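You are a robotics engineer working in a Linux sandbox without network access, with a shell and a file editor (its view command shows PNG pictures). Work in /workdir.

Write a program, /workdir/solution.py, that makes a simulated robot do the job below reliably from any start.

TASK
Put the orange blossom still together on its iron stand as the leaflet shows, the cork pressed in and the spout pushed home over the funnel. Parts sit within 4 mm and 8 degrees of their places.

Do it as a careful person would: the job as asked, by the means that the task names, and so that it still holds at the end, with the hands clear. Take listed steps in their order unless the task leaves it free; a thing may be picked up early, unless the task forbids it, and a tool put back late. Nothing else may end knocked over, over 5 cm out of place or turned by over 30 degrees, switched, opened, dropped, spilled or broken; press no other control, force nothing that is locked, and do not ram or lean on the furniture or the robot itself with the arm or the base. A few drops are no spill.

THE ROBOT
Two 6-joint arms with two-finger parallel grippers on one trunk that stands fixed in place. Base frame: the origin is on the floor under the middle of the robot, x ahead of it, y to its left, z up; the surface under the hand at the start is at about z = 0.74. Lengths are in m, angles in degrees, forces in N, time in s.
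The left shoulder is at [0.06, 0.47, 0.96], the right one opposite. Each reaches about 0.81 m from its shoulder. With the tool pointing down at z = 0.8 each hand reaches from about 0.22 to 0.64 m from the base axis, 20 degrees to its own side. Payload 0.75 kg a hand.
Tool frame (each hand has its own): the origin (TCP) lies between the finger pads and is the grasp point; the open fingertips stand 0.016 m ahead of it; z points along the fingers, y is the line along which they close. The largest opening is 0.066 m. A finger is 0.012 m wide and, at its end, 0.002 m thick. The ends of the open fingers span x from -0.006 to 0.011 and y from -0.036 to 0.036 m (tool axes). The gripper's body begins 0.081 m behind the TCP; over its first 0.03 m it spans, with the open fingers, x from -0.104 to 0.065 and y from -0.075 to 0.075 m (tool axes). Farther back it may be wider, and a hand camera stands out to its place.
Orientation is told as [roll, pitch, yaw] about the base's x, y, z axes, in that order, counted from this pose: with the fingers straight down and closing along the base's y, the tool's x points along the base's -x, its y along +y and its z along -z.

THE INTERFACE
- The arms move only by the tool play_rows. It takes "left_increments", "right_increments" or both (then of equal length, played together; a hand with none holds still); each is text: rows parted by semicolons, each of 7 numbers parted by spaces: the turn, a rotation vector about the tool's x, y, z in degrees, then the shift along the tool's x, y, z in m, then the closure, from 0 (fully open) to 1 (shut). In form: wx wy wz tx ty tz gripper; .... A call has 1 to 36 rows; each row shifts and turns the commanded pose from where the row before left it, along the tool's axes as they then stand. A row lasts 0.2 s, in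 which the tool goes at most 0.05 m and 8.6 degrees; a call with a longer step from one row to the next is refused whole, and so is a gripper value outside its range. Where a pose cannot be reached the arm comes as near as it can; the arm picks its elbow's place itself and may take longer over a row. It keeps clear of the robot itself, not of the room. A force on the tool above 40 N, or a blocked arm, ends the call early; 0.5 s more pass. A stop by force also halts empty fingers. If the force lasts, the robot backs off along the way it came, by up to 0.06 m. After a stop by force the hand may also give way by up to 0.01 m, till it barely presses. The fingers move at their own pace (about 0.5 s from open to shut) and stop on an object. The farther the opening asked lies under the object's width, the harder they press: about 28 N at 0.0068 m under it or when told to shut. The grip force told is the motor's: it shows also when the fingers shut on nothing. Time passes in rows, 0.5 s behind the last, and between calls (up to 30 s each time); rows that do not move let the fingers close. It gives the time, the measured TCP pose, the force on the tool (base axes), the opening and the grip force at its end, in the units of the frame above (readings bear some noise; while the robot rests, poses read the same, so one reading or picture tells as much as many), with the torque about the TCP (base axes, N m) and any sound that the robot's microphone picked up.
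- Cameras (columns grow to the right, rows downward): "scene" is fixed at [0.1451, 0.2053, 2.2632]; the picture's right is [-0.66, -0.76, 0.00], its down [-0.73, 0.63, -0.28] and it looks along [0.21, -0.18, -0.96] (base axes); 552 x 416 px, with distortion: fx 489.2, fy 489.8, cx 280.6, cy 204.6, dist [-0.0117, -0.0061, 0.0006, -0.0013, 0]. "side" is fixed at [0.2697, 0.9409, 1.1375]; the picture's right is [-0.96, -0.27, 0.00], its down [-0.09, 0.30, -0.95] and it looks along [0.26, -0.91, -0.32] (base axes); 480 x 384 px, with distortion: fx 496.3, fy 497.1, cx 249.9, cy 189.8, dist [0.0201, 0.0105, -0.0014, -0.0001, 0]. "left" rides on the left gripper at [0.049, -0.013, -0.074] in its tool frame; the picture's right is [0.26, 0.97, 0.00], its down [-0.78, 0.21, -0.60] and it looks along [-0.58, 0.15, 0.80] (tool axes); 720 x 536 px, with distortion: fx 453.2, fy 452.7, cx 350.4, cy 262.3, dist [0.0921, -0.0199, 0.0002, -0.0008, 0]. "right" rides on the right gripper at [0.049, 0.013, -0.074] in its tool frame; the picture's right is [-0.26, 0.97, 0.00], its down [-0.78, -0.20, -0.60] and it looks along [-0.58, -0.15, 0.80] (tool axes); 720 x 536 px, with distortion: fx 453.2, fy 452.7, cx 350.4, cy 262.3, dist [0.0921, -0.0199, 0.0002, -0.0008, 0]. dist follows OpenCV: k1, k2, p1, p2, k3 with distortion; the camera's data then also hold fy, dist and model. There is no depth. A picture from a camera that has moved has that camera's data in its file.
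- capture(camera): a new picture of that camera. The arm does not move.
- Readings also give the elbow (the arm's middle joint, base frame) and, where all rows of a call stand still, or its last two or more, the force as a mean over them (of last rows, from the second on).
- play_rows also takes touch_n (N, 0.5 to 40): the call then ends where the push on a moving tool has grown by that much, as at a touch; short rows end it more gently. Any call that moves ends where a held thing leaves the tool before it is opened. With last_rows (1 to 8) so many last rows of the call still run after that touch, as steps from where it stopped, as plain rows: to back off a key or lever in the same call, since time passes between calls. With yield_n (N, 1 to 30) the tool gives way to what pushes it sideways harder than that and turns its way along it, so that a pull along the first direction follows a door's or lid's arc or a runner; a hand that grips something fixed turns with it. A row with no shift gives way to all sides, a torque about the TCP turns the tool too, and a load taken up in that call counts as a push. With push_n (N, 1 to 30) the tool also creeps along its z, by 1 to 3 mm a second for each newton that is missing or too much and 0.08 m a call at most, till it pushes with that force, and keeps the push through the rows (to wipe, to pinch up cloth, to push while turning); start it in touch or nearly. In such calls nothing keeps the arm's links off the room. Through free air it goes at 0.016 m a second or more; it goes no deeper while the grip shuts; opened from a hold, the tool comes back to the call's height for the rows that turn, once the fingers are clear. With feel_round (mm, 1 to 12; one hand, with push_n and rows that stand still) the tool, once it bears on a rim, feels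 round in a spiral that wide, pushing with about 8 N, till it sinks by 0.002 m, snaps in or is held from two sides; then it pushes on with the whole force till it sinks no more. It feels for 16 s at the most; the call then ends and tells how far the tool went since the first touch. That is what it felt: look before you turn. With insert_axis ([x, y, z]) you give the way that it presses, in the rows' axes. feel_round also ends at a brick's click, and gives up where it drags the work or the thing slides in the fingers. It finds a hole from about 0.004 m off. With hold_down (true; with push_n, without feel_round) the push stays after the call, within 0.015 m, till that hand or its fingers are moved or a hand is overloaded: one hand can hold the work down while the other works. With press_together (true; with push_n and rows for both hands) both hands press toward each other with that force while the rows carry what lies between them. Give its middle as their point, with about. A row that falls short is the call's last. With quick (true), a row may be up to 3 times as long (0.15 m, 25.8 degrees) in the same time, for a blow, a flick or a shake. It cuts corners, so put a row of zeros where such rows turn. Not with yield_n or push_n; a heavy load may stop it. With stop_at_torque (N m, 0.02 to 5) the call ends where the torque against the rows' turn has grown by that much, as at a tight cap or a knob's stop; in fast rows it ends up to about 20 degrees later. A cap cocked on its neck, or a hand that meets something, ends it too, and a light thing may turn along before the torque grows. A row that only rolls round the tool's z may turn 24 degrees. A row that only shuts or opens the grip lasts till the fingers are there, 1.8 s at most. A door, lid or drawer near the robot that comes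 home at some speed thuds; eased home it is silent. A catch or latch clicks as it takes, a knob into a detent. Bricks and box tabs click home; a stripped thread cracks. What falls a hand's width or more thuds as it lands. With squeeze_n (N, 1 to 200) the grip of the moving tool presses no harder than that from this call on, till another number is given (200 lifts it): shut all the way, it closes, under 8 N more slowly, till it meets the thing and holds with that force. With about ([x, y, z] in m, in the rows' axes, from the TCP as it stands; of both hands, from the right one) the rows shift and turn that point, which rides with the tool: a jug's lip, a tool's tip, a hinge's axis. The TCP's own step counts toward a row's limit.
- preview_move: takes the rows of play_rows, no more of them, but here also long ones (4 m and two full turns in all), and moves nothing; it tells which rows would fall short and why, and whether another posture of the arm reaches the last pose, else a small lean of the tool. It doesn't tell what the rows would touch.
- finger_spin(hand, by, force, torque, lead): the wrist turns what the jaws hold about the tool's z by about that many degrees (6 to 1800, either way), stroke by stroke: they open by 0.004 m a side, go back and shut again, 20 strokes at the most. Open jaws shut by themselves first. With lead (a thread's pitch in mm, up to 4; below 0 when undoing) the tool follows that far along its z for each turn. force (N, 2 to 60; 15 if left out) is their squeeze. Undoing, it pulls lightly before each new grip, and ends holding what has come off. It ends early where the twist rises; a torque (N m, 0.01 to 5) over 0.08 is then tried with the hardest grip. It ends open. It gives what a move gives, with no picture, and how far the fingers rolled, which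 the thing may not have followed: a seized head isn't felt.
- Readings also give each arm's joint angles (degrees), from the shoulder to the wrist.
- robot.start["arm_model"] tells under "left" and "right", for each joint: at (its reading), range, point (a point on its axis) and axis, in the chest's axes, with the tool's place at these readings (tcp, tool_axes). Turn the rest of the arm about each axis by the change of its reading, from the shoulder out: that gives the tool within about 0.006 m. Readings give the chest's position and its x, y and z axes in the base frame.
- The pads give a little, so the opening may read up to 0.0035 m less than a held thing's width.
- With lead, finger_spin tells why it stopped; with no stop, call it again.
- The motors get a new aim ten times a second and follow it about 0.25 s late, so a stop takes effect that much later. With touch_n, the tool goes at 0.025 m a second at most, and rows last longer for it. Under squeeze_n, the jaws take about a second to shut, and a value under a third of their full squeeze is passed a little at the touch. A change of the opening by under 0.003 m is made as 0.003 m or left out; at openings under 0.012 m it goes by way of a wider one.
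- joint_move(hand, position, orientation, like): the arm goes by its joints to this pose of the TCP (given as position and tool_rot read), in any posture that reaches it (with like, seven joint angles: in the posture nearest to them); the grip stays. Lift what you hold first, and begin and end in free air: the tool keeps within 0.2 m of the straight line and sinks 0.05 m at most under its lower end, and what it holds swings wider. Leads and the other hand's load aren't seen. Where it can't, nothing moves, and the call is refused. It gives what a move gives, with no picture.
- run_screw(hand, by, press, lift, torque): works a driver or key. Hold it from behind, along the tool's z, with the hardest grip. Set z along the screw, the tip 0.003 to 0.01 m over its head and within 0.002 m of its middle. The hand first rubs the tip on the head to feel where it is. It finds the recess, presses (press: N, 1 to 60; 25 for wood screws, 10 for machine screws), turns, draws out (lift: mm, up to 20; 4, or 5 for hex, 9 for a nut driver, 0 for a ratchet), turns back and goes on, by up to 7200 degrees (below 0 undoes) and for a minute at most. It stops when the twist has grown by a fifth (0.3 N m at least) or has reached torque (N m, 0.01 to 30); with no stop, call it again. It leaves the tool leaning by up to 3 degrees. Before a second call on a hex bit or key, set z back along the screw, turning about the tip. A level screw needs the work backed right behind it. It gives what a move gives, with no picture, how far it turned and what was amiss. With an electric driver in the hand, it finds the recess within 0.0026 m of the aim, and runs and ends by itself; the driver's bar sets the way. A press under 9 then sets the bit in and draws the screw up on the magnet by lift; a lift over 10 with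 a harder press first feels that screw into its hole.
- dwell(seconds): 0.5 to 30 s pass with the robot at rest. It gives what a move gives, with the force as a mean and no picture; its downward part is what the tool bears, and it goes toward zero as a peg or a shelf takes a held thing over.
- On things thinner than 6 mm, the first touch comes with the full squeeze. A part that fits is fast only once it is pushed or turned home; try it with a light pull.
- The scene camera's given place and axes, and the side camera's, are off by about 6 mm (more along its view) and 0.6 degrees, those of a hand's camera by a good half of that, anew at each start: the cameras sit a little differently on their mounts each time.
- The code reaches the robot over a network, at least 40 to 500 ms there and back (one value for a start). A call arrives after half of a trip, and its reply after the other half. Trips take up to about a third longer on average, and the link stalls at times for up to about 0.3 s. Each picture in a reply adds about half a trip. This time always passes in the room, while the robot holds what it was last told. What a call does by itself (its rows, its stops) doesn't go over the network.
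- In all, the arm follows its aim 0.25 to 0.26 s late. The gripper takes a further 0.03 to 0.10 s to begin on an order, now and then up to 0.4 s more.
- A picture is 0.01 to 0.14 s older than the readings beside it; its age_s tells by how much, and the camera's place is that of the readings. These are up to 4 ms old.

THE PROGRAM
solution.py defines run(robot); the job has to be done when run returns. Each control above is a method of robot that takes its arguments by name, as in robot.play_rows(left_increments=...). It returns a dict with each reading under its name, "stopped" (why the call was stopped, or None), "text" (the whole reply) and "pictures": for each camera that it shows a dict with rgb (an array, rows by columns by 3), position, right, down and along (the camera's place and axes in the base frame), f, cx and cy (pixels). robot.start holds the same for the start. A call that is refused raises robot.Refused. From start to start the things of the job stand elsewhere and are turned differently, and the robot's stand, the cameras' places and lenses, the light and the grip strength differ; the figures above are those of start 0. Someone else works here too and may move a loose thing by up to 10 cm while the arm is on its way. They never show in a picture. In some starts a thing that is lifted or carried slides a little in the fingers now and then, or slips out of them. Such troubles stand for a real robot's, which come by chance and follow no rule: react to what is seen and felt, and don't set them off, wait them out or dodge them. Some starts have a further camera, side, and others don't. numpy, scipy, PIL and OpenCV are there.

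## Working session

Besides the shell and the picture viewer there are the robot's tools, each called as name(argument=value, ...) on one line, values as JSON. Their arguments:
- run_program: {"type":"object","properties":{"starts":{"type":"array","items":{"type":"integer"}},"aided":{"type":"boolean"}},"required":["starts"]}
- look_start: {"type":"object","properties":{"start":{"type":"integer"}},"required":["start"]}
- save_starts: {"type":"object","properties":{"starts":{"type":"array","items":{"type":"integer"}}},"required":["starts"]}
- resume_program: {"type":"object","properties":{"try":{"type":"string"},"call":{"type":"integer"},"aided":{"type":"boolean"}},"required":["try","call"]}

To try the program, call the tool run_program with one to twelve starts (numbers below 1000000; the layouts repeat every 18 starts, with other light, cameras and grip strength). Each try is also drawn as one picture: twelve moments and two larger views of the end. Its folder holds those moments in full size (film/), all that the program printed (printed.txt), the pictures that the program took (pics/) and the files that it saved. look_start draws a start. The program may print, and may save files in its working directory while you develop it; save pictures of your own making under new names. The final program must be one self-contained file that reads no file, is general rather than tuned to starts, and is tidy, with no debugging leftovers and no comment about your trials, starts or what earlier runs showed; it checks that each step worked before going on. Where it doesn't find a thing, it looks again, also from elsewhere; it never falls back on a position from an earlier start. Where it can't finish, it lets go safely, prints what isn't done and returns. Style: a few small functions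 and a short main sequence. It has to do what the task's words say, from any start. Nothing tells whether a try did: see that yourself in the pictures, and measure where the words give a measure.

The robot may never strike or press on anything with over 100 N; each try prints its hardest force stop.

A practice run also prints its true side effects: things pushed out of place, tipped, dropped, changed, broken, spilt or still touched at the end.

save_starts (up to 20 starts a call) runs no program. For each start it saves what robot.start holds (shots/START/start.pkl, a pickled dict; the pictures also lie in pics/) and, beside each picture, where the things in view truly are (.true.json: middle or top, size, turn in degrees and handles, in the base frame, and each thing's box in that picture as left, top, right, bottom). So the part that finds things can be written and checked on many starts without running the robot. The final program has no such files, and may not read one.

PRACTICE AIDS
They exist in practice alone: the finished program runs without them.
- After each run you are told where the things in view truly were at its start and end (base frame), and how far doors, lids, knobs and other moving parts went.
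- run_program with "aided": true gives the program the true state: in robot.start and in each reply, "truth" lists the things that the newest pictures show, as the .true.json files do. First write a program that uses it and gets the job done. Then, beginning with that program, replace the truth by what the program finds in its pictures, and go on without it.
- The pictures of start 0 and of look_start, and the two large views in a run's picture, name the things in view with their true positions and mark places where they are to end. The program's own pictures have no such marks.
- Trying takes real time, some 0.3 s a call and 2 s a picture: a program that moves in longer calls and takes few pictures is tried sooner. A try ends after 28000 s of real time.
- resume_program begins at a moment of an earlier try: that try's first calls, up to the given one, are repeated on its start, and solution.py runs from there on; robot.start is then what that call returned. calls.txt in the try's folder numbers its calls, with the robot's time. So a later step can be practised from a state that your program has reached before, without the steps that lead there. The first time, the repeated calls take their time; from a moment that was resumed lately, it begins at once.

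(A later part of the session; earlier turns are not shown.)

```bash
cd /workdir && cat src/i_plan.py src/j_hands.py
```

```text
# ---------------------------------------------------------------- choosing grips

# One carry of a part: with which arm and grip, and to which pose on which support (None for the table).
Leg = namedtuple("Leg", "ease arm grip support local")
STANDOFF = mm(0, 0, -50)
TAKING, LEAVING = 0.028, 0.011   # how much wider than a part the fingers come and go
EASY, DOABLE = 0.75, 0.2


def ease_of(arm, tools, gap, room):
    """How comfortably the arm holds each of the poses: 1 with all room it wants, 0 or less if it can't."""
    angles = arm.solve(tools)
    ease = np.minimum(arm.leeway(angles) / 16 + 0.15, 1)
    able = ease > 0.1
    if able.any():
        places, radii, wanted = arm.balls(angles[able], gap)
        ease[able] = np.minimum(ease[able], (room.around(places, radii) / wanted).min(1))
    return ease


def hand_room(arm, part, gap, floor=0):
    """For each grip, the share of the room wanted that the hand has from the part itself and from a floor."""
    balls = hand_balls(arm.side, gap)
    places = apply(part.at @ part.kind.grips, balls[:, :3])
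    free = np.minimum(cKDTree(part.skin()).query(places, distance_upper_bound=0.1)[0], places[..., 2] - floor)
    return ((free - balls[:, 3]) / balls[:, 4]).min(1)


def under(places, radii):
    """Points on the outlines of balls as seen from above, at the height of their lowest point."""
    return (places[..., None, :] + radii[:, None, None] * (turn(2, np.arange(0, 360, 15))[:, :3, 0] - UP)).reshape(-1, 3)


class Planner:
    """Finds how a part gets to its seat: in one carry, or by way of a place on the table."""

    def __init__(self, bench, part):
        self.bench, self.part, self.grips = bench, part, part.kind.grips
        self.room, self.seat = Room(bench, [part]), bench.parts[part.kind.support].at @ part.kind.seat
        self.turns = 36 if part.round else 1
        self.gaps = [min(part.kind.width / 1000 + more, WIDEST) for more in (TAKING, LEAVING)]
        self.clear = {arm: hand_room(arm, part, self.gaps[1]) for arm in bench.arms}
        self.taking = {arm: self.ease(arm, part.at, self.gaps[0], self.clear[arm] > DOABLE) for arm in bench.arms}

    def ease(self, arm, at, gap, usable, entry=mm(0, 0, 20)):
        """For each usable grip, the ease of coming to the part at this pose and of bringing it from its entry."""
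        ease = np.where(usable, np.minimum(self.clear[arm], 1), -1.0)
        way = unit(entry[:3, 3]) * (norm(entry[:3, 3]) + 0.02)
        for tools in (shifted(at, 0.0015 * UP) @ self.grips, at @ self.grips @ STANDOFF, shifted(at, way) @ self.grips):
            left = ease > 0.1
            ease[left] = np.minimum(ease[left], ease_of(arm, tools[left], gap, self.room))
        return ease

    def any_turn(self, ease):
        """Grips that differ only by a turn of a round part are as good as the best of them."""
        return np.tile(ease.reshape(self.turns, -1).max(0), self.turns)

    def leg(self, arm, taking, leaving, support, local):
        """The best carry by one arm, from the ease of each grip at both ends."""
        start = self.any_turn(taking)
        lean = 1 + ((support.at if support else UPRIGHT) @ local @ self.grips)[:, 2, 2]
        last = np.argmax(np.minimum(start, leaving) + 0.1 * (start + leaving) - 0.25 * lean)
        styles = len(taking) // self.turns
        first = last % styles + styles * np.argmax(taking[last % styles::styles])
        return Leg(min(start[last], leaving[last]), arm, self.grips[first], support, local @ self.grips[last] @ inv(self.grips[first]))

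    def to_table(self, at):
        legs = [self.leg(arm, taking, self.ease(arm, at, self.gaps[1], self.any_turn(taking) > DOABLE), None, at)
                for arm, taking in self.taking.items()]
        return max(legs, key=lambda leg: leg.ease)

    def places(self, keep_off=()):
        """Poses on free spots of the table: near, roomy ones on the side of the part's seat first."""
        part, (low, high) = self.part, self.bench.top
        rest = part.kind.rests[int(part.name == "spout" and part.at[2, 1] < 0)]
        outline = apply(rest, part.shape.skin) * (1, 1, 0)
        outline = outline[ConvexHull(outline[:, :2]).vertices]
        footprint = thinned(np.vstack([outline * share for share in (1, 0.7, 0.35)]), 0.012)
        x, y, yaw = grid(np.arange(low[0], high[0], 0.015), np.arange(low[1], high[1], 0.015), [0] if part.round else range(0, 360, 30))
        turned = pose(np.c_[x, y, 0 * x + TABLE]) @ turn(2, yaw)
        points = apply(turned, footprint)[..., :2]
        top = TABLE + apply(rest, part.shape.skin)[:, 2].max()
        taken = cKDTree(thinned(np.vstack([self.room.tree.data, *(off[off[:, 2] < top] for off in keep_off)])[:, :2], 0.004))
        free = taken.query(points, distance_upper_bound=0.05)[0].min(1)
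        usable = np.flatnonzero((free > 0.012) & ((points > low - 0.01) & (points < high)).all((1, 2)))
        away = np.linalg.norm(turned[:, :2, 3] - shoulder(-1 if part.name in ("cooler", "cork", "lid") else 1)[:2], axis=1)
        cost = np.hypot(x - part.at[0, 3], y - part.at[1, 3]) - 4 * np.minimum(free, 0.05) + 3 * np.maximum(away - 0.58, 0)
        usable = usable[np.argsort(cost[usable])]
        return turned[usable[distinct(x[usable] // 0.04, y[usable] // 0.04, yaw[usable])]] @ rest

    def aside(self, keep_off):
        """The carry to a free spot of the table."""
        best = Leg(-1, *[None] * 4)
        for at in self.places(keep_off)[:500]:
            best = max(best, self.to_table(at), key=lambda leg: leg.ease)
            if best.ease >= min(EASY, 0.9 * max(ease.max() for ease in self.taking.values())):
                break
        return best

    def resting(self, arm):
        """Where the arm can put down the part that it holds."""
        def ease(at):
            return ease_of(arm, at @ np.array([arm.grip, arm.grip @ STANDOFF]), self.gaps[1], self.room).min()
        places = (at @ turn(2, yaw) for at in self.places() for yaw in range(0, 360, 30 if self.part.round else 360))
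        best = (-np.inf, None)
        for at in itertools.islice(places, 1500):
            best = max(best, (ease(at), at), key=lambda place: place[0])
            if best[0] > EASY:
                break
        return best[1]

    def seating(self):
        """For each arm, the ease of each grip at the part's seat."""
        entry = pose(self.seat[:3, :3] @ self.part.kind.entry[:3, 3])
        return {arm: self.ease(arm, self.seat, self.gaps[1], self.clear[arm] > DOABLE, entry) for arm in self.bench.arms}

    def hindrances(self):
        """The loose parts that leave the hand too little room at the seat, and the points that it needs."""
        def easiest():
            eases = {arm: np.minimum(ease, self.any_turn(hand_room(arm, self.part, self.gaps[1], TABLE))) for arm, ease in self.seating().items()}
            return max(eases.items(), key=lambda item: item[1].max())
        bench, now = self.bench, easiest()[1].max()
        loose = [bench.parts[name] for name in ORDER if bench.parts[name].parent is None and name != self.part.name]
        self.room = Room(bench, [self.part, *loose])
        arm, ease = easiest()
        places, radii, wanted = arm.balls(arm.solve(self.seat @ self.grips[ease.argmax()] @ np.array([UPRIGHT, STANDOFF])), self.gaps[1])
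        near = [part for part in loose if ((cKDTree(part.skin()).query(places)[0] - radii) / wanted).min() < 0.7]
        return near if now < 0.6 * ease.max() else [], [under(places, radii + wanted)]

    def plan(self):
        """The first carry of the easiest way to the seat."""
        support, seat, seating = self.bench.parts[self.part.kind.support], self.part.kind.seat, self.seating()
        best = max((self.leg(arm, self.taking[arm], seating[arm], support, seat) for arm in seating), key=lambda leg: leg.ease)
        limit = min(EASY, *(max(e.max() for e in ends.values()) for ends in (self.taking, seating))) - 0.3
        for at in self.places()[:1500 // (6 if self.part.round else 1)]:
            if best.ease >= np.clip(limit, DOABLE, 0.35):
                break
            first = self.to_table(at)
            if first.ease - 0.3 > best.ease:
                second = max(self.leg(arm, self.ease(arm, at, self.gaps[0], self.any_turn(ease) > DOABLE), ease, support, seat).ease
                             for arm, ease in seating.items())
                if min(first.ease, second) - 0.3 > best.ease and min(first.ease, second) > DOABLE:
                    best = first._replace(ease=min(first.ease, second) - 0.3)
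        return best


# ---------------------------------------------------------------- finding, taking and leaving parts

def survey(bench):
    """Looks for the parts that are lost: first where they were, then all over the table."""
    wanted = [bench.parts[name] for name in ("stand", *ORDER)]
    spots = [(*part.middle()[:2], 0.38) for part in wanted if part.lost and part.middle()[2] > 0]
    spots += [(x, y * side, reach) for x, reach in ((0.4, 0.45), (0.6, 0.45), (0.5, 0.33)) for side in (1, -1) for y in (0.5, 0.25, 0.02)]
    bench.surveyed = False
    for x, y, reach in spots:
        if any(part.lost for part in wanted) or bench.top is None and x < 0.5:
            arm = bench.arms[int(y < 0)]
            bench.park(bench.other(arm))
            bench.watch(arm, np.array([x, y, TABLE]), reach, 70)
            bench.look(arm)
    bench.surveyed = True


def misfit(part, at):
    """How far a part is off a pose: its middle across and along the vertical, and its turn where that shows."""
    off = part.middle() - apply(at, part.shape.middle)
    return norm(off[:2]), off[2], max(angle(part.at[:3, i], at[:3, i]) for i in ((2,) if part.round else (0, 2)))


def inspect(bench, part):
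    """Finds a part on the table afresh and from close by, till two findings agree."""
    for _ in range(4):
        if part.lost:
            survey(bench)
        if not part.lost:
            before, arm = part.at, bench.arms[int(part.middle()[1] < 0)]
            along = [heading(way * before[:3, 0]) for way in (1, -1) if part.name == "cooler"]
            bench.park(bench.other(arm))
            bench.watch(arm, part.middle(), 0.2 + 1.3 * part.shape.radius, 55, along)
            part.lost = True
            bench.look(arm)
            across, _, turned = misfit(part, before)
            if not part.lost and across < 0.012 and turned < 12:
                return
    raise Trouble(f"the {part.name} can't be found")


def sight(bench, arm, part):
    """Makes sure that a part is still where it was, and finds its place more exactly."""
    before = part.at
    if part not in bench.look(arm) or misfit(part, before)[0] > 0.02:
        raise Trouble(f"the {part.name} isn't where it was")


def take(bench, arm, part, grip):
    """Closes the hand on a part."""
    bench.park(bench.other(arm))
    arm.opening = min(part.kind.width / 1000 + TAKING, WIDEST)
    bench.travel(arm, part.at @ grip @ STANDOFF)
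    sight(bench, arm, part)
    bench.move({arm: part.at @ grip @ mm(0, 0, -22)}, 0.01, 0.003, tries=2)
    sight(bench, arm, part)
    bench.move({arm: part.at @ grip @ mm(0, 0, -8)}, 0.006)
    bench.move({arm: part.at @ grip}, within=0.002, tries=3)
    bench.grip(arm, 0)
    arm.hold(part, grip)
    if not arm.holds():
        raise Trouble(f"the fingers missed the {part.name}")


def lift(bench, arm, way=0.03 * UP):
    """Lifts the part just taken, and sees how it hangs in the fingers."""
    bench.move({arm: shifted(arm.tool.at, way)}, 0.006, 0.008, tries=3)
    arm.tool.loosen(WOBBLE)
    if not arm.holds():
        raise Trouble(f"the {arm.held.name} didn't come along")
    bench.look(arm)


def let_go(bench, arm, support):
    """Gives the part's weight to its support, opens the fingers and draws back."""
    part = arm.held
    bench.relax(arm)
    part.put(support, inv(support.at) @ part.at if support else part.at, spread(2, (1.5, 1.5, 0 if part.round else 2)))
    arm.held = None
    arm.tool.loosen(WOBBLE)
    bench.grip(arm, min(part.kind.width / 1000, arm.gap + 0.002) + LEAVING)
    back_off(bench, arm)


def back_off(bench, arm):
    """Draws the fingers back from what lies between them."""
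    tool = arm.tool.at
    rise = 0.012 * (UP - tool[2, 1] * tool[:3, 1])
    bench.follow({arm: strung(arm.solve(np.array([tool, shifted(tool @ mm(0, 0, -6), rise), shifted(tool @ STANDOFF, rise)])), 0.008)})


def set_down(bench, arm, at):
    """Puts the held part down on the table."""
    bench.travel(arm, shifted(at, 0.035 * UP) @ arm.grip)
    arm.pad.loosen(SLIP / 2)
    bench.look(arm)
    bench.move({arm: shifted(at, 0.01 * UP) @ arm.grip}, 0.008, 0.003, tries=2)
    for height in (0.003, -0.003, -0.003):
        bench.move({arm: shifted(at, height * UP) @ arm.grip}, 0.003)
    let_go(bench, arm, None)
    bench.look(arm)
```

```bash
cd /workdir && cat src/k_seat.py src/m_main.py dev/x6.py dev/hook.py
```

```text
# ---------------------------------------------------------------- seating parts

PRESSED = ("cork", "spout")
HARDEST = 30   # N


class Seating:
    """Brings a held part into its seat, under the other hand's camera."""

    def __init__(self, bench, leg):
        self.bench, self.leg, self.arm, self.helper, self.part = bench, leg, leg.arm, bench.other(leg.arm), leg.arm.held
        entry = self.part.kind.seat[:3, :3] @ self.part.kind.entry[:3, 3]
        self.way, self.depth, self.bearings = unit(entry), norm(entry), []

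    def target(self, off):
        """The part's pose that far short of its seat."""
        return self.leg.support.at @ pose(off * self.way) @ self.leg.local

    def offset(self):
        """How far the part's foot is short of its seat, and how far beside the way to it."""
        off = apply(inv(self.leg.support.at), self.part.at[:3, 3]) - self.leg.local[:3, 3]
        return off @ self.way, norm(np.cross(off, self.way))

    def advance(self, off, pace=0.003):
        self.bench.move({self.arm: self.target(off) @ self.arm.grip}, pace)

    def watch(self, off):
        """Takes the other hand's camera to a new view of the part's foot."""
        reach = 0.15 + 1.3 * self.part.shape.radius
        self.bearings.append(self.bench.watch(self.helper, self.target(off)[:3, 3], reach, 25, self.bearings[-2:]))

    def look(self, slip=SLIP / 4):
        """Finds the part and its support with both hands' cameras, allowing for a slide in the fingers."""
        for more in (1, 4, 10):
            self.arm.pad.loosen(slip * more)
            seen = self.bench.look(self.helper) + self.bench.look(self.arm)
            if not self.arm.holds():
                break
            if self.part in seen:
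                return
        raise Trouble(f"the {self.part.name} doesn't show in the hand")

    def line_up(self):
        """Holds the part just off its entry, as seen from two sides."""
        for off, slip in ((0.016, SLIP / 2), (0.007, SLIP / 4)):
            self.watch(self.depth + off)
            self.look(slip)
            self.advance(self.depth + off, 0.006)
        for _ in range(5):
            self.look()
            along, across = self.offset()
            if across < 0.0014 and along < self.depth + 0.009:
                return
            self.advance(self.depth + 0.005)

    def lower(self, till=-0.002):
        """Moves the part in by short steps, till it goes no farther."""
        stuck = 0
        for _ in range(30):
            before = self.offset()[0]
            self.advance(max(before - (0.006 if before > self.depth - 0.008 else 0.01), till))
            stuck = stuck + 1 if before - self.offset()[0] < 0.0015 else 0
            if stuck == 2 or self.offset()[0] < till + 0.0007:
                break
        self.arm.tool.loosen(WOBBLE / 2)

    def rise(self, off):
        self.bench.relax(self.arm)
        self.bench.move({self.arm: shifted(self.arm.tool.at, self.leg.support.at[:3, :3] @ self.way * (off - self.offset()[0]))})

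    def press(self, braced=None):
        """Pushes the part home with a force that grows step by step, while the other hand may keep its place."""
        way = self.leg.support.at[:3, :3] @ self.way
        for _ in range(40):
            before = self.offset()[0]
            self.bench.move({self.arm: self.target(max(before - 0.003, -0.003)) @ self.arm.grip, **(braced or {})}, 0.002)
            log("press", 1000 * np.array(self.offset()), self.arm.force @ way, self.helper.force @ way, self.bench.heard)
            if self.offset()[0] < -0.001 or self.arm.force @ way > HARDEST:
                break
        self.bench.relax(self.arm, *(braced or {}))
        self.arm.tool.loosen(WOBBLE)

    def brace(self):
        """Sets the other hand's open fingers against the cooler's wall, opposite the stub; gives their pose."""
        bench, helper, cooler = self.bench, self.helper, self.leg.support
        tilt, spin = grid(range(45, 91, 5), (0, 180))
        props = mm(-57, 0, 34) @ pointing(0, tilt, spin) @ mm(0, 0, -16)
        room = Room(bench, [cooler, bench.parts["cork"]], self.arm)
        ease = np.minimum(*(ease_of(helper, cooler.at @ mm(back, 0, 0) @ props, WIDEST, room) for back in (0, -55)))
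        prop = props[np.argmax(ease + tilt / 300)]
        bench.travel(helper, cooler.at @ mm(-55, 0, 0) @ prop)
        for back in (-25, -8):
            bench.look(helper)
            bench.move({helper: cooler.at @ mm(back, 0, 0) @ prop}, 0.008, 0.003, tries=2)
        bench.look(helper)
        helper.bare_sag = helper.sag
        for back in (-3, 0):
            bench.move({helper: cooler.at @ mm(back, 0, 0) @ prop}, 0.002)
        return cooler.at @ prop

    def push_home(self):
        if self.part.name == "cork":
            return self.press()
        prop = self.brace()
        self.press({self.helper: prop})
        self.bench.move({self.helper: shifted(prop, -0.055 * self.leg.support.at[:3, 0])}, 0.008)
        self.watch(0)

    def run(self):
        """Seats the part and lets it go once it is seen to sit."""
        self.bench.travel(self.arm, self.target(self.depth + 0.03) @ self.arm.grip)
        along = np.inf
        for attempt in range(5):
            if along > self.depth - 0.004:
                self.line_up()
            self.lower()
            self.look(SLIP / 2)
            if self.part.name in PRESSED and self.offset()[0] < self.depth - 0.002:
                self.push_home()
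                self.look(SLIP / 2)
            along, across = self.offset()
            if along < 0.0025 and across < 0.002 + 0.0005 * attempt and misfit(self.part, self.target(0))[2] < 5:
                return self.leave()
            if self.part.name not in PRESSED or along > self.depth - 0.004:
                self.rise(0.005 if along < 0.0025 else self.depth + 0.016)
                along = self.offset()[0]
        raise Trouble(f"the {self.part.name} doesn't go into its seat")

    def leave(self):
        part = self.part
        let_go(self.bench, self.arm, self.leg.support)
        seen = self.bench.look(self.helper) + self.bench.look(self.arm)
        if part not in seen:
            raise Trouble(f"the {part.name} doesn't show in its seat")


def sits(bench, part):
    """Whether a part is in its seat. If so, it is from now on taken to stand square there."""
    support, seat = bench.parts[part.kind.support], part.kind.seat
    across, height, turned = misfit(part, support.at @ seat)
    if part.parent is not support or across > 0.0035 or not -0.005 < height < 0.003 or turned > 6:
        return False
    shift = apply(inv(support.at), part.middle()) - apply(seat, part.shape.middle)
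    yaw = 0 if part.round else heading(part.local[:3, 0])
    part.put(support, shifted(seat @ turn(2, yaw), shift * (1, 1, 0)), spread((1, 1, 0.4), (0.2, 0.2, 0 if part.round else 1)))
    return True


def carry(bench, part, leg):
    if leg.ease < 0.1:
        raise Trouble(f"no hand can carry the {part.name}")
    take(bench, leg.arm, part, leg.grip)
    lift(bench, leg.arm)
    if leg.support:
        Seating(bench, leg).run()
    else:
        set_down(bench, leg.arm, leg.local)


def put_aside(bench, part, keep_off):
    inspect(bench, part)
    carry(bench, part, Planner(bench, part).aside(keep_off))
    return True


def fit(bench, part):
    """Carries a part to its seat, or a stage nearer; tells whether it sits."""
    if sits(bench, part):
        return True
    hindering, keep_off = Planner(bench, part).hindrances()
    for other in hindering:
        persist(bench, other, put_aside, keep_off)
    if part.parent is None:
        inspect(bench, part)
    carry(bench, part, Planner(bench, part).plan())
    return sits(bench, part)


# ---------------------------------------------------------------- the job

def recover(bench, part):
    """Gets the hands free and clear after a step went wrong, and finds out where the part is."""
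    for arm in bench.arms:
        if arm.holds() and part.name != "stand":
            bench.relax(arm)
            lift(bench, arm)
            planner = Planner(bench, part)
            set_down(bench, arm, planner.resting(arm))
        elif arm.held or arm.opening < WIDEST:
            if arm.held:
                part.put(None, part.at, 0)
                part.lost, arm.held = True, None
            bench.relax(arm)
            bench.grip(arm, max(arm.opening, arm.gap + LEAVING))
            back_off(bench, arm)


def persist(bench, part, step, *details):
    """Repeats a step with a part till it tells that it is done, and sorts out what goes wrong meanwhile."""
    for _ in range(10):
        try:
            if step(bench, part, *details):
                return
        except Trouble as why:
            log(f"Trying again: {why}.")
            recover(bench, part)
    raise Trouble(f"the {part.name} could not be placed")


def get_ready(bench):
    for arm in bench.arms:
        bench.calibrate(arm)
    survey(bench)
    covered = np.vstack([part.skin() for part in bench.parts.values() if not part.lost])
    bench.top = free_top(bench.robot.start["pictures"]["scene"], covered)
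def run(robot):
    b=begin(robot)
    try:
        if b.top is None: get_ready(b)
        if b.parts['boiler'].parent is None: persist(b,b.parts['stand'],shift_stand)
        for name in ORDER:
            Dev.part=b.parts[name]; persist(b,b.parts[name],fit)
        for a in b.arms: b.park(a)
        print('done')
    except Exception: log(traceback.format_exc()); print(traceback.format_exc()[-300:])
    mark(b,'end')
import pickle,time,base64,zlib,traceback
np.set_printoptions(precision=1,suppress=True,linewidth=200,sign=' ')
class Dev:
    calls=0; pics=0; t0=time.time(); truth={}; clock=0; f=open('log.txt','w'); tape=[]; force={}; errs={}
def log(*a):
    print('%3d %4.0f'%(Dev.calls,Dev.clock),*a,file=Dev.f,flush=True)
class Rec:
    def __init__(s,r): s.r=r; s.start=r.start; s.Refused=r.Refused
    def __getattr__(s,n):
        def f(**k):
            d=getattr(s.r,n)(**k); Dev.calls+=1; Dev.clock=d.get('clock',Dev.clock)
            if 'truth' in d and n=='capture': Dev.truth={TRUE_NAMES[t['name']]:t for t in (d['truth']['things'] if isinstance(d['truth'],dict) else d['truth']) if t['name'] in TRUE_NAMES}
            for h in('left','right'):
                if h+'_contact_force' in d: Dev.force[h]=np.array(d[h+'_contact_force'])
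            for key in d:
                if 'sound' in key or 'heard' in key: log('SOUND',key,d[key])
            if d.get('stopped'): log('STOP',d['stopped'])
            Dev.last=d
            return d
        return f
def snapshot(b):
    T=b.doubt.things
    return dict(P=b.doubt.P.astype('f8'),things=[(T.index(t.parent) if t.parent else None,t.local) for t in T],lost={k:p.lost for k,p in b.parts.items()},
        arms=[dict(aim=a.aim,sag=a.sag,bare_sag=a.bare_sag,slack=a.slack,opening=a.opening,gap=a.gap,held=a.held and a.held.name,read=a.joints.read) for a in b.arms],
        top=getattr(b,'top',None),surveyed=b.surveyed,calls=Dev.calls,pics=Dev.pics)
def revive(b,s):
    while len(b.doubt.things)<len(s['things']): Thing(b.doubt)
    T=b.doubt.things; b.doubt.P=s['P'].copy()
    for t,(p,l) in zip(T,s['things']): t.parent,t.local=(None if p is None else T[p]),l
    for k,v in s['lost'].items(): b.parts[k].lost=v
    for a,d in zip(b.arms,s['arms']):
        d=dict(d); a.joints.read=d.pop('read'); h=d.pop('held'); a.held=h and b.parts[h]; a.__dict__.update(d)
    b.top=s['top']; b.surveyed=s['surveyed']; Dev.calls=s['calls']; Dev.pics=s['pics']
def mark(b,name):
    pickle.dump(snapshot(b),open('snap_%04d.pkl'%Dev.calls,'wb')); log('=====',name); name in('end','inspect') and pickle.dump(Dev.tape,open('tape.pkl','wb'))
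def _hook(b,arm,view,scores,shown,lost):
    Dev.pics+=1; sc=b.scenery(arm)
    im=overlay(view,sc[:-1],sc); nm=lambda t:getattr(t,'name','f')
    txt=' '.join('%s %.2f'%(nm(t)[:5],s) for t,s in scores.items())+''.join(' +'+p.name for p in lost if not p.lost)
    label(im,'%d %s '%(Dev.calls,arm.name[0])+txt); cv2.imwrite('o%04d.jpg'%Dev.calls,im,[1,85])
    extra=''
    if any(p.lost for p in lost): extra+=' LOST '+','.join(p.name for p in lost if p.lost)
    Dev.errs.update({k:1000*(b.parts[k].middle()-apply(b.parts[k].at,b.parts[k].shape.middle)+apply(b.parts[k].at,np.array(CENTRES[k])/1000)-t['centre']) for k,t in Dev.truth.items() if not b.parts[k].lost})
    p=getattr(Dev,'part',None)
    if p is not None and p.name in Dev.truth and not p.lost:
        t=Dev.truth[p.name]; extra+=' | err %s tilt %.1f/%.1f'%(Dev.errs[p.name],angle(p.at[:3,2],UP),t['tilt'])
        if p.name in('cooler','spout','stand'): extra+=' yaw %.1f/%.1f'%(heading(p.at[:3,0]),t['yaw'])
        s=p.kind.support
        if s in Dev.errs and norm((p.middle()-b.parts[s].middle())[:2])<0.16:
            extra+=' rel %s'%(Dev.errs[p.name]-Dev.errs[s])
    if p is not None and p.kind.support and not p.lost:
        o=p.middle()-apply(b.parts[p.kind.support].at@p.kind.seat,p.shape.middle)
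        if norm(o)<0.1: extra+=' off %s'%(1000*o)
    for a in b.arms:
        if a.held is not None: c=change(PAD,a.pad.local); extra+=' pad %s'%np.r_[c[:3]*1000,np.degrees(c[3:])]
    log('look',arm.name[0],txt+extra)
    pic=Dev.last['pictures'][arm.name]; cam=pose(pic['position'],np.c_[pic['right'],pic['down'],pic['along']])
    Dev.tape.append(('look',Dev.calls,arm.name,view.lens.at,{k:p.at for k,p in b.parts.items() if not p.lost},[f.at for a in b.arms for f in a.fingers],sc[-1].balls,
        {k:v for k,v in pic.items() if k!='rgb'},cam,links(arm.side,arm.joints.read)[6],{nm(t):s for t,s in scores.items()},Dev.truth,[a.held and a.held.name for a in b.arms]))
    cv2.imwrite('r%04d.png'%Dev.calls,pic['rgb'][:,:,::-1])
Bench.hook=_hook
def _wrap(cls,name,after=None,before=None):
    f=getattr(cls,name) if cls else globals()[name]
    def g(*a,**k):
        if before: before(*a,**k)
        r=f(*a,**k)
        if after: after(r,*a,**k)
        return r
    if cls: setattr(cls,name,g)
    else: globals()[name]=g
def _followed(r,b,paths,**k):
  for arm,path in paths.items():
    want=b.arms and arm.joints.parent.at@links(arm.side,path[-1])[6]@arm.tool.local; c=change(want,arm.tool.at)
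    log('  go',arm.name[0],len(path),'at',np.round(arm.tool.at[:3,3]*1000).astype(int),'miss',c[:3]*1000,'%.1fd'%np.degrees(norm(c[3:])),'sag',arm.sag,'F',arm.force,'gap %.1f'%(arm.gap*1000))
_wrap(Bench,'follow',_followed)
def _played(r,b,paths,**k):
    for a,p in paths.items(): Dev.tape.append(('play',Dev.calls,a.name,joints_for(a.side,a.aim),a.joints.read.copy(),np.array(p)-a.joints.local,a.held and a.held.name,Dev.force[a.name],Dev.clock))
_wrap(Bench,'play',_played)
_wrap(Bench,'grip',lambda r,b,arm,*a,**k:log('grip',arm.name[0],'gap %.1f'%(arm.gap*1000),'force',Dev.last[arm.name+'_gripper_force']))
def _carry(b,part,leg):
    Dev.part=part
    if leg.arm is None: return log('LEG none')
    T=part.at@leg.grip; E=(leg.support.at if leg.support else UPRIGHT)@leg.local@leg.grip
    log('LEG',part.name,leg.arm.name,'ease %.2f'%leg.ease,'to',leg.support.name if leg.support else leg.local[:2,3]*1000,'tilt %.0f az %.0f -> tilt %.0f az %.0f'%(angle(T[:3,2],-UP),heading(T[:3,2]),angle(E[:3,2],-UP),heading(E[:3,2])))
_wrap(None,'carry',None,_carry)
for _n in('take','set_down','let_go','inspect','recover'): _wrap(None,_n,None,lambda b,*a,_n=_n,**k:mark(b,_n))
for _n in('run','press','brace','lower','rise'): _wrap(Seating,_n,None,lambda s,*a,_n=_n,**k:mark(s.bench,'seat.'+_n))
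_wrap(Seating,'look',lambda r,s,*a:log('offset %.1f %.1f turned %.1f'%(*(1000*np.array(s.offset())),misfit(s.part,s.target(0))[2])))
def _part(b,p,*a): Dev.part=p
_wrap(None,'inspect',None,_part)
def _sat(r,b,p):
    if p.parent: log('SITS',p.name,r,'%.1f %.1f %.1f'%tuple(np.array(misfit(p,b.parts[p.kind.support].at@p.kind.seat))*(1000,1000,1)))
_wrap(None,'sits',_sat)
def _pull(b,arm,grip,track):
    Dev.part=b.parts['stand']; log('LEG pull',arm.name,*['%s %.0f'%(1000*t[:2,3],heading(t[:3,0])) for t in track[[0,-1]]])
_wrap(None,'pull',None,_pull)
def begin(robot):
    r=Rec(robot); b=Bench(r)
    if 'SNAP' in globals(): revive(b,pickle.loads(zlib.decompress(base64.b64decode(SNAP))))
    return b
```

```bash
cd /workdir && grep -n -E "=====|LEG|Trying|SITS|STOP|SOUND" runs/018_start7/log.txt | cut -c1-170 | tail -60; echo; tail -45 runs/018_start7/log.txt | cut -c1-260
```

```text
43: 44  127 ===== inspect
47: 47  138 LEG pull left [ 536.8   21.5] 53 [ 495.1   64.1] 84
48: 47  138 ===== take
67: 65  164 ===== let_go
70: 68  171 ===== inspect
73: 70  173 ===== inspect
76: 72  181 LEG boiler left ease 0.95 to stand tilt 20 az 39 -> tilt 20 az -60
77: 72  181 ===== take
88: 82  195 ===== seat.run
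103: 94  226 ===== seat.lower
113:102  234 ===== let_go
118:107  241 SITS boiler True 1.3 0.0 0.0
119:107  241 ===== inspect
123:110  255 LEG pan left ease 1.00 to boiler tilt 20 az -64 -> tilt 20 az -130
124:110  255 ===== take
135:120  276 ===== seat.run
150:131  303 ===== seat.lower
159:138  310 ===== let_go
164:143  316 SITS pan True 2.2 -0.0 0.0
165:143  316 ===== inspect
169:147  332 LEG sieve left ease 0.84 to pan tilt 25 az 87 -> tilt 25 az -31
170:147  332 ===== take
180:157  354 ===== seat.run
199:171  378 ===== seat.lower
212:182  391 ===== seat.rise
214:184  395 ===== seat.lower
221:189  398 ===== let_go
226:194  406 SITS sieve True 1.3 0.0 0.0
227:194  406 ===== inspect
231:197  420 LEG ring left ease 1.00 to pan tilt 20 az -30 -> tilt 20 az 30
232:197  420 ===== take
242:206  436 ===== seat.run
257:218  466 ===== seat.lower
265:224  472 ===== let_go
270:229  479 SITS ring True 1.3 0.0 0.0
271:229  479 ===== inspect
275:232  490 LEG cooler right ease 0.46 to [ 619. -318.] tilt 30 az -6 -> tilt 30 az -90
276:232  490 ===== take
286:242  510 STOP stopped in row 4 (right hand): the arm was blocked; the commanded pose is now the measured one
287:242  510 Trying again: the arm stopped (stopped in row 4 (right hand): the arm was blocked; the commanded pose is now the measured one).
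288:242  510 ===== recover
293:249  522 STOP stopped in row 3 (right hand): the arm was blocked; the commanded pose is now the measured one
354:249  522 ===== end

    self.follow({arm: arm.line(tool, count) for arm, tool in tools.items()})
    ~~~~~~~~~~~^^^^^^^^^^^^^^^^^^^^^^^^^^^^^^^^^^^^^^^^^^^^^^^^^^^^^^^^^^^^^
  File "solution.py", line 1950, in g
    r=f(*a,**k)
  File "solution.py", line 939, in follow
    self.play(paths)
    ~~~~~~~~~^^^^^^^
  File "solution.py", line 1950, in g
    r=f(*a,**k)
  File "solution.py", line 934, in play
    raise Trouble(f"the arm stopped ({cut_short})")
<run_path>.Trouble: the arm stopped (stopped in row 4 (right hand): the arm was blocked; the commanded pose is now the measured one)

During handling of the above exception, another exception occurred:

Traceback (most recent call last):
  File "solution.py", line 1993, in run
    Dev.part=b.parts[name]; persist(b,b.parts[name],fit)
                            ~~~~~~~^^^^^^^^^^^^^^^^^^^^^
  File "solution.py", line 1847, in persist
    recover(bench, part)
    ~~~~~~~^^^^^^^^^^^^^
  File "solution.py", line 1950, in g
    r=f(*a,**k)
  File "solution.py", line 1827, in recover
    lift(bench, arm)
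    ~~~~^^^^^^^^^^^^
  File "solution.py", line 1427, in lift
    bench.move({arm: shifted(arm.tool.at, way)}, 0.006, 0.008, tries=3)
    ~~~~~~~~~~^^^^^^^^^^^^^^^^^^^^^^^^^^^^^^^^^^^^^^^^^^^^^^^^^^^^^^^^^
  File "solution.py", line 947, in move
    self.follow({arm: arm.line(tool, count) for arm, tool in tools.items()})
    ~~~~~~~~~~~^^^^^^^^^^^^^^^^^^^^^^^^^^^^^^^^^^^^^^^^^^^^^^^^^^^^^^^^^^^^^
  File "solution.py", line 1950, in g
    r=f(*a,**k)
  File "solution.py", line 939, in follow
    self.play(paths)
    ~~~~~~~~~^^^^^^^
  File "solution.py", line 1950, in g
    r=f(*a,**k)
  File "solution.py", line 934, in play
    raise Trouble(f"the arm stopped ({cut_short})")
<run_path>.Trouble: the arm stopped (stopped in row 3 (right hand): the arm was blocked; the commanded pose is now the measured one)

249  522 ===== end
```

```bash
cd /workdir && sed -n 271,293p runs/018_start7/log.txt | cut -c1-260; echo; grep -n -A22 "LEG cooler" runs/018_start8/log.txt | cut -c1-240 | head -40; for s in 11 13; do grep -A18 "LEG cooler" runs/018_start$s/log.txt | cut -c1-240 | grep -v look; done; tail -12 runs/018_start7/calls.txt | cut -c1-700
```

```text
229  479 ===== inspect
230  486   go l 24 at [  314   473  1095] miss [-6.3  2.8 -5.2] 1.1d sag [ 1.5  0.7 -0.5 -1.2  0.3  1.7] F [ 4.1 -0.4  2.9] gap 18.2
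231  490   go r 10 at [ 650 -357 1011] miss [ 0.8  1.3  0.2] 1.1d sag [ 0.4 -1.6  1.7 -1.  -1.   0.5] F [-3.1 -0.3 -3.8] gap 66.0
232  490 look r stand 0.68 boile 0.65 funne 0.71 funne 0.78 +cooler | err [-0.4  1.3  0.4] tilt 0.2/0.0 yaw 173.3/173.0
232  490 LEG cooler right ease 0.46 to [ 619. -318.] tilt 30 az -6 -> tilt 30 az -90
232  490 ===== take
233  499   go r 25 at [ 682 -318  884] miss [-4.3  2.  -3.2] 0.4d sag [ 0.  -1.   0.1 -0.6 -0.3  0.1] F [ 3.1  1.7  2. ] gap 31.0
234  499 look r coole 0.70 | err [-0.6  0.9  0.4] tilt 0.2/0.0 yaw 173.3/173.0
235  501   go r 3 at [ 701 -322  865] miss [ 0.2  0.6  1.5] 0.3d sag [ 0.1 -0.9  0.1 -1.1 -0.2  0.5] F [-10.9  -1.6  -0.5] gap 31.0
236  501 look r coole 0.73 | err [-0.6  0.8  0.4] tilt 0.3/0.0 yaw 173.3/173.0
237  502   go r 3 at [ 708 -323  850] miss [ 0.7  0.6 -0.5] 0.3d sag [ 0.  -1.2  0.6 -1.  -0.5  0.5] F [-11.6  -3.6   0. ] gap 31.0
238  503   go r 2 at [ 713 -324  845] miss [ 0.9  0.3  0.9] 0.3d sag [-0.  -1.3  0.9 -0.8 -0.5  0.6] F [-11.8  -3.5   0.8] gap 31.0
239  505 grip r gap 4.0 force 33.1
240  507   go r 6 at [ 708 -326  851] miss [ -4.9  -3.2 -23.5] 2.7d sag [-0.  -3.2  0.8 -0.4 -1.2  0.7] F [ -0.5   0.2 -10.6] gap 4.0
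241  508   go r 5 at [ 711 -324  853] miss [ -1.9  -0.8 -20.9] 1.5d sag [-0.  -5.   0.7 -0.5 -0.7  0.7] F [18.8  5.9 -9.8] gap 4.0
242  510 STOP stopped in row 4 (right hand): the arm was blocked; the commanded pose is now the measured one
242  510 Trying again: the arm stopped (stopped in row 4 (right hand): the arm was blocked; the commanded pose is now the measured one).
242  510 ===== recover
244  513 grip l gap 29.3 force 0.1
245  516   go l 13 at [  304   491  1154] miss [ 0.2  6.2 -2.5] 0.4d sag [ 1.6 -0.9 -0.2 -1.   0.1  1.7] F [-2.8  0.  -4. ] gap 29.3
247  519   go r 6 at [ 702 -331  853] miss [ -6.3  -4.4 -28. ] 2.8d sag [-0.  -2.9 -0.7  0.1 -0.1  0.2] F [  2.5   1.  -10.2] gap 4.0
248  521   go r 5 at [ 707 -327  866] miss [ -1.3  -1.  -14.4] 1.3d sag [-0.  -4.4 -0.2  0.2 -0.3  0.3] F [ 10.3   2.6 -10.8] gap 4.0
249  522 STOP stopped in row 3 (right hand): the arm was blocked; the commanded pose is now the measured one

324:278  527 LEG cooler right ease 0.43 to pan tilt 40 az 49 -> tilt 40 az -27
325-278  527 ===== take
326-279  533   go r 11 at [ 695 -407  884] miss [ 1.3  0.8  1.9] 0.6d sag [ 0.2 -1.8  1.5 -0.1 -1.1 -0.4] F [ 0.6 -1.   2.1] gap 31.1
327-280  533 look r coole 0.79 | err [-0.1 -2.6  0.3] tilt 0.1/0.0 yaw 169.4/170.0
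328-281  535   go r 3 at [ 704 -393  863] miss [-1.   1.1  1.9] 0.6d sag [ 0.1 -1.   0.2 -0.6 -0.2  0.2] F [-10.1  -1.2   2.1] gap 31.1
329-282  535 look r coole 0.68 | err [-0.2 -2.7  0.4] tilt 0.1/0.0 yaw 169.3/170.0
330-283  537   go r 3 at [ 710 -387  850] miss [-0.3  1.3 -0.4] 0.2d sag [ 0.  -0.9 -0.3 -0.9  0.3  0.4] F [-11.6   0.3   1.3] gap 31.1
331-284  538   go r 2 at [ 714 -385  844] miss [-0.5 -0.7 -0.3] 0.2d sag [ 0.  -0.6 -0.8 -0.9  0.5  0.4] F [-10.7   0.9   0.6] gap 31.1
332-285  539 grip r gap 3.8 force 26.3
333-286  541   go r 6 at [ 712 -384  855] miss [ -2.5   0.1 -19.2] 2.0d sag [ 0.  -2.8  0.4 -0.  -0.4  0.2] F [-0.2  0.6 -7.8] gap 4.0
334-287  542   go r 4 at [ 711 -385  851] miss [ -3.5  -1.2 -22.4] 2.1d sag [ 0.  -4.7  0.2 -0.1 -0.3  0.2] F [24.9 -0.5 -8.8] gap 4.0
335-288  544 STOP stopped in row 4 (right hand): the arm was blocked; the commanded pose is now the measured one
336-288  544 Trying again: the arm stopped (stopped in row 4 (right hand): the arm was blocked; the commanded pose is now the measured one).
337-288  544 ===== recover
338-290  546 grip l gap 29.4 force 0.0
339-291  550   go l 13 at [  308   492  1156] miss [ 1.8  7.  -6.1] 1.6d sag [ 1.8 -1.  -0.3 -1.3  0.1  0.7] F [-3.  -1.5 -4.8] gap 29.4
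340-293  553   go r 6 at [ 706 -389  858] miss [ -4.1  -2.4 -24.6] 2.2d sag [ 0.  -2.5 -1.2  0.1  0.8  0.7] F [  4.1   0.7 -10.4] gap 4.2
341-294  554   go r 5 at [ 708 -387  865] miss [ -2.4  -0.1 -17.2] 1.7d sag [ 0.  -4.2 -0.9  0.3  0.5  0.6] F [ 11.9  -0.4 -12.4] gap 4.2
342-295  556 STOP stopped in row 3 (right hand): the arm was blocked; the commanded pose is now the measured one
343-295  556 Traceback (most recent call last):
344-  File "solution.py", line 1843, in persist
345-    if step(bench, part, *details):
346-       ~~~~^^^^^^^^^^^^^^^^^^^^^^^
349  749 LEG cooler right ease 0.77 to pan tilt 30 az 60 -> tilt 30 az 81
349  749 ===== take
350  756   go r 17 at [ 599 -342  887] miss [-0.8  3.5 -0.3] 0.4d sag [ 0.1 -0.5 -0.9 -1.3  0.1  0.6] F [ 0.6  1.   1.7] gap 30.9
352  759   go r 3 at [ 607 -333  865] miss [-0.   0.5  1.7] 0.3d sag [ 0.1 -0.4 -1.  -1.5 -0.1  0.9] F [-7.4 -1.4  0.6] gap 30.9
354  762   go r 3 at [ 611 -327  852] miss [ 0.8  0.5  0.8] 0.1d sag [ 0.1 -0.4 -0.7 -1.4 -0.2  0.7] F [-9.2 -1.6  1. ] gap 30.9
355  764   go r 3 at [ 612 -323  845] miss [-0.2  0.7  0.4] 0.1d sag [ 0.  -0.4 -0.8 -1.3 -0.1  0.5] F [-6.5 -1.2  1.1] gap 30.9
356  766 grip r gap 2.4 force 31.1
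357  768   go r 6 at [ 609 -323  857] miss [ -3.9  -0.5 -17.3] 2.3d sag [ 0.  -2.1 -0.6 -1.  -0.6 -0.1] F [ 0.1  0.6 -9. ] gap 2.4
358  770   go r 3 at [ 615 -323  877] miss [ 2.1 -0.2  2.2] 0.8d sag [ 0.  -1.9 -0.6 -1.   0.   0.1] F [12.   0.9 -7.8] gap 2.4
359  770 ===== seat.run
360  778   go r 27 at [  427    20  1055] miss [-0.5 -4.   8.6] 0.7d sag [ 0.1 -0.9 -0.8 -0.4 -0.5 -0.5] F [ 1.   1.1 -0.9] gap 2.4
361  782   go l 12 at [ 399  168  996] miss [-5.  -3.8 -8.8] 2.1d sag [ 0.4  0.1 -0.8 -0.1 -0.3  0.4] F [ 0.5  0.8  2.2] gap 65.7
363  782 offset 55.2 1.8 turned 2.3
364  786   go r 4 at [  429    23  1031] miss [-0.6  0.5 -0.8] 0.3d sag [-0.  -0.6 -1.5 -0.3  0.2 -0.6] F [ 1.5  1.1 -2.7] gap 2.7
329  664 LEG cooler right ease 0.77 to pan tilt 30 az 108 -> tilt 30 az 69
329  664 ===== take
330  671   go r 24 at [ 584 -379  882] miss [ 3.3  1.  -5.2] 0.3d sag [ 0.3 -1.1  0.4 -0.8 -0.3  0.2] F [ 2.6 -0.3  1.4] gap 31.0
332  674   go r 3 at [ 576 -368  862] miss [-1.4  0.2 -1.8] 0.3d sag [ 0.3 -1.2  0.  -0.8 -0.2  0.4] F [11.3 -0.5 -0.7] gap 31.0
334  675   go r 2 at [ 576 -362  855] miss [ 0.6  0.4  3.5] 0.4d sag [ 0.3 -0.7  0.  -0.8 -0.1  0.3] F [ 2.2  0.4  2.2] gap 31.0
335  677   go r 3 at [ 574 -358  845] miss [-0.7  0.1 -0. ] 0.1d sag [ 0.3 -0.7 -0.1 -0.8 -0.2  0.4] F [ 2.  -1.2  2.2] gap 31.0
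336  678 grip r gap 2.4 force 32.6
337  680   go r 6 at [ 571 -359  860] miss [ -2.4  -1.1 -13.4] 1.7d sag [ 0.3 -2.1 -0.1 -0.5 -0.2 -0.1] F [-0.1  0.3 -8.9] gap 2.4
338  682   go r 3 at [ 573 -358  877] miss [-0.5 -0.1  2.9] 0.3d sag [ 0.3 -1.6 -0.2 -0.3 -0.2 -0.4] F [10.7  1.  -5.6] gap 2.4
339  682 ===== seat.run
340  690   go r 30 at [  426    27  1050] miss [-1.  -0.2  5. ] 0.2d sag [ 0.1 -1.5  0.5 -0.  -0.8 -0.7] F [ 0.9  1.2 -2.2] gap 2.4
341  694   go l 12 at [  399   159  1002] miss [ -3.1  -4.4 -10.3] 2.0d sag [-0.  -0.5 -0.3  0.5  0.  -0.2] F [-1.4  0.9  0.9] gap 66.0
343  694 offset 49.1 3.2 turned 0.6
344  697   go r 3 at [  427    23  1023] miss [-0.  -1.4 -8.7] 1.0d sag [ 0.2 -1.8 -0.2  0.1 -0.7 -0.7] F [ 8.9 11.  -2.3] gap 2.4
238 503.3 s play_rows
239 505.0 s play_rows
240 506.9 s play_rows
241 508.5 s play_rows
242 510.1 s play_rows
243 511.4 s play_rows
244 512.9 s play_rows
245 516.2 s play_rows
246 517.5 s play_rows
247 519.3 s play_rows
248 521.0 s play_rows
249 522.4 s play_rows
```

```bash
cd /workdir && ls runs/018_start7 | grep -v -E "^(o|r)0|snap"; ls runs/018_start7/film; python3 - <<'E'
from PIL import Image
import glob
fs=sorted(glob.glob('runs/018_start7/film/*'))
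print([ (f,Image.open(f).size) for f in fs[-4:]])
E
```

```text
calls.txt
film
film.png
log.txt
pics
printed.txt
solution.py
tape.pkl
00_0s.png
01_20s.png
02_59s.png
03_84s.png
04_122s.png
05_153s.png
06_191s.png
07_232s.png
08_300s.png
09_362s.png
10_452s.png
11_522s.png
[('runs/018_start7/film/08_300s.png', (640, 400)), ('runs/018_start7/film/09_362s.png', (640, 400)), ('runs/018_start7/film/10_452s.png', (640, 400)), ('runs/018_start7/film/11_522s.png', (640, 400))]
```

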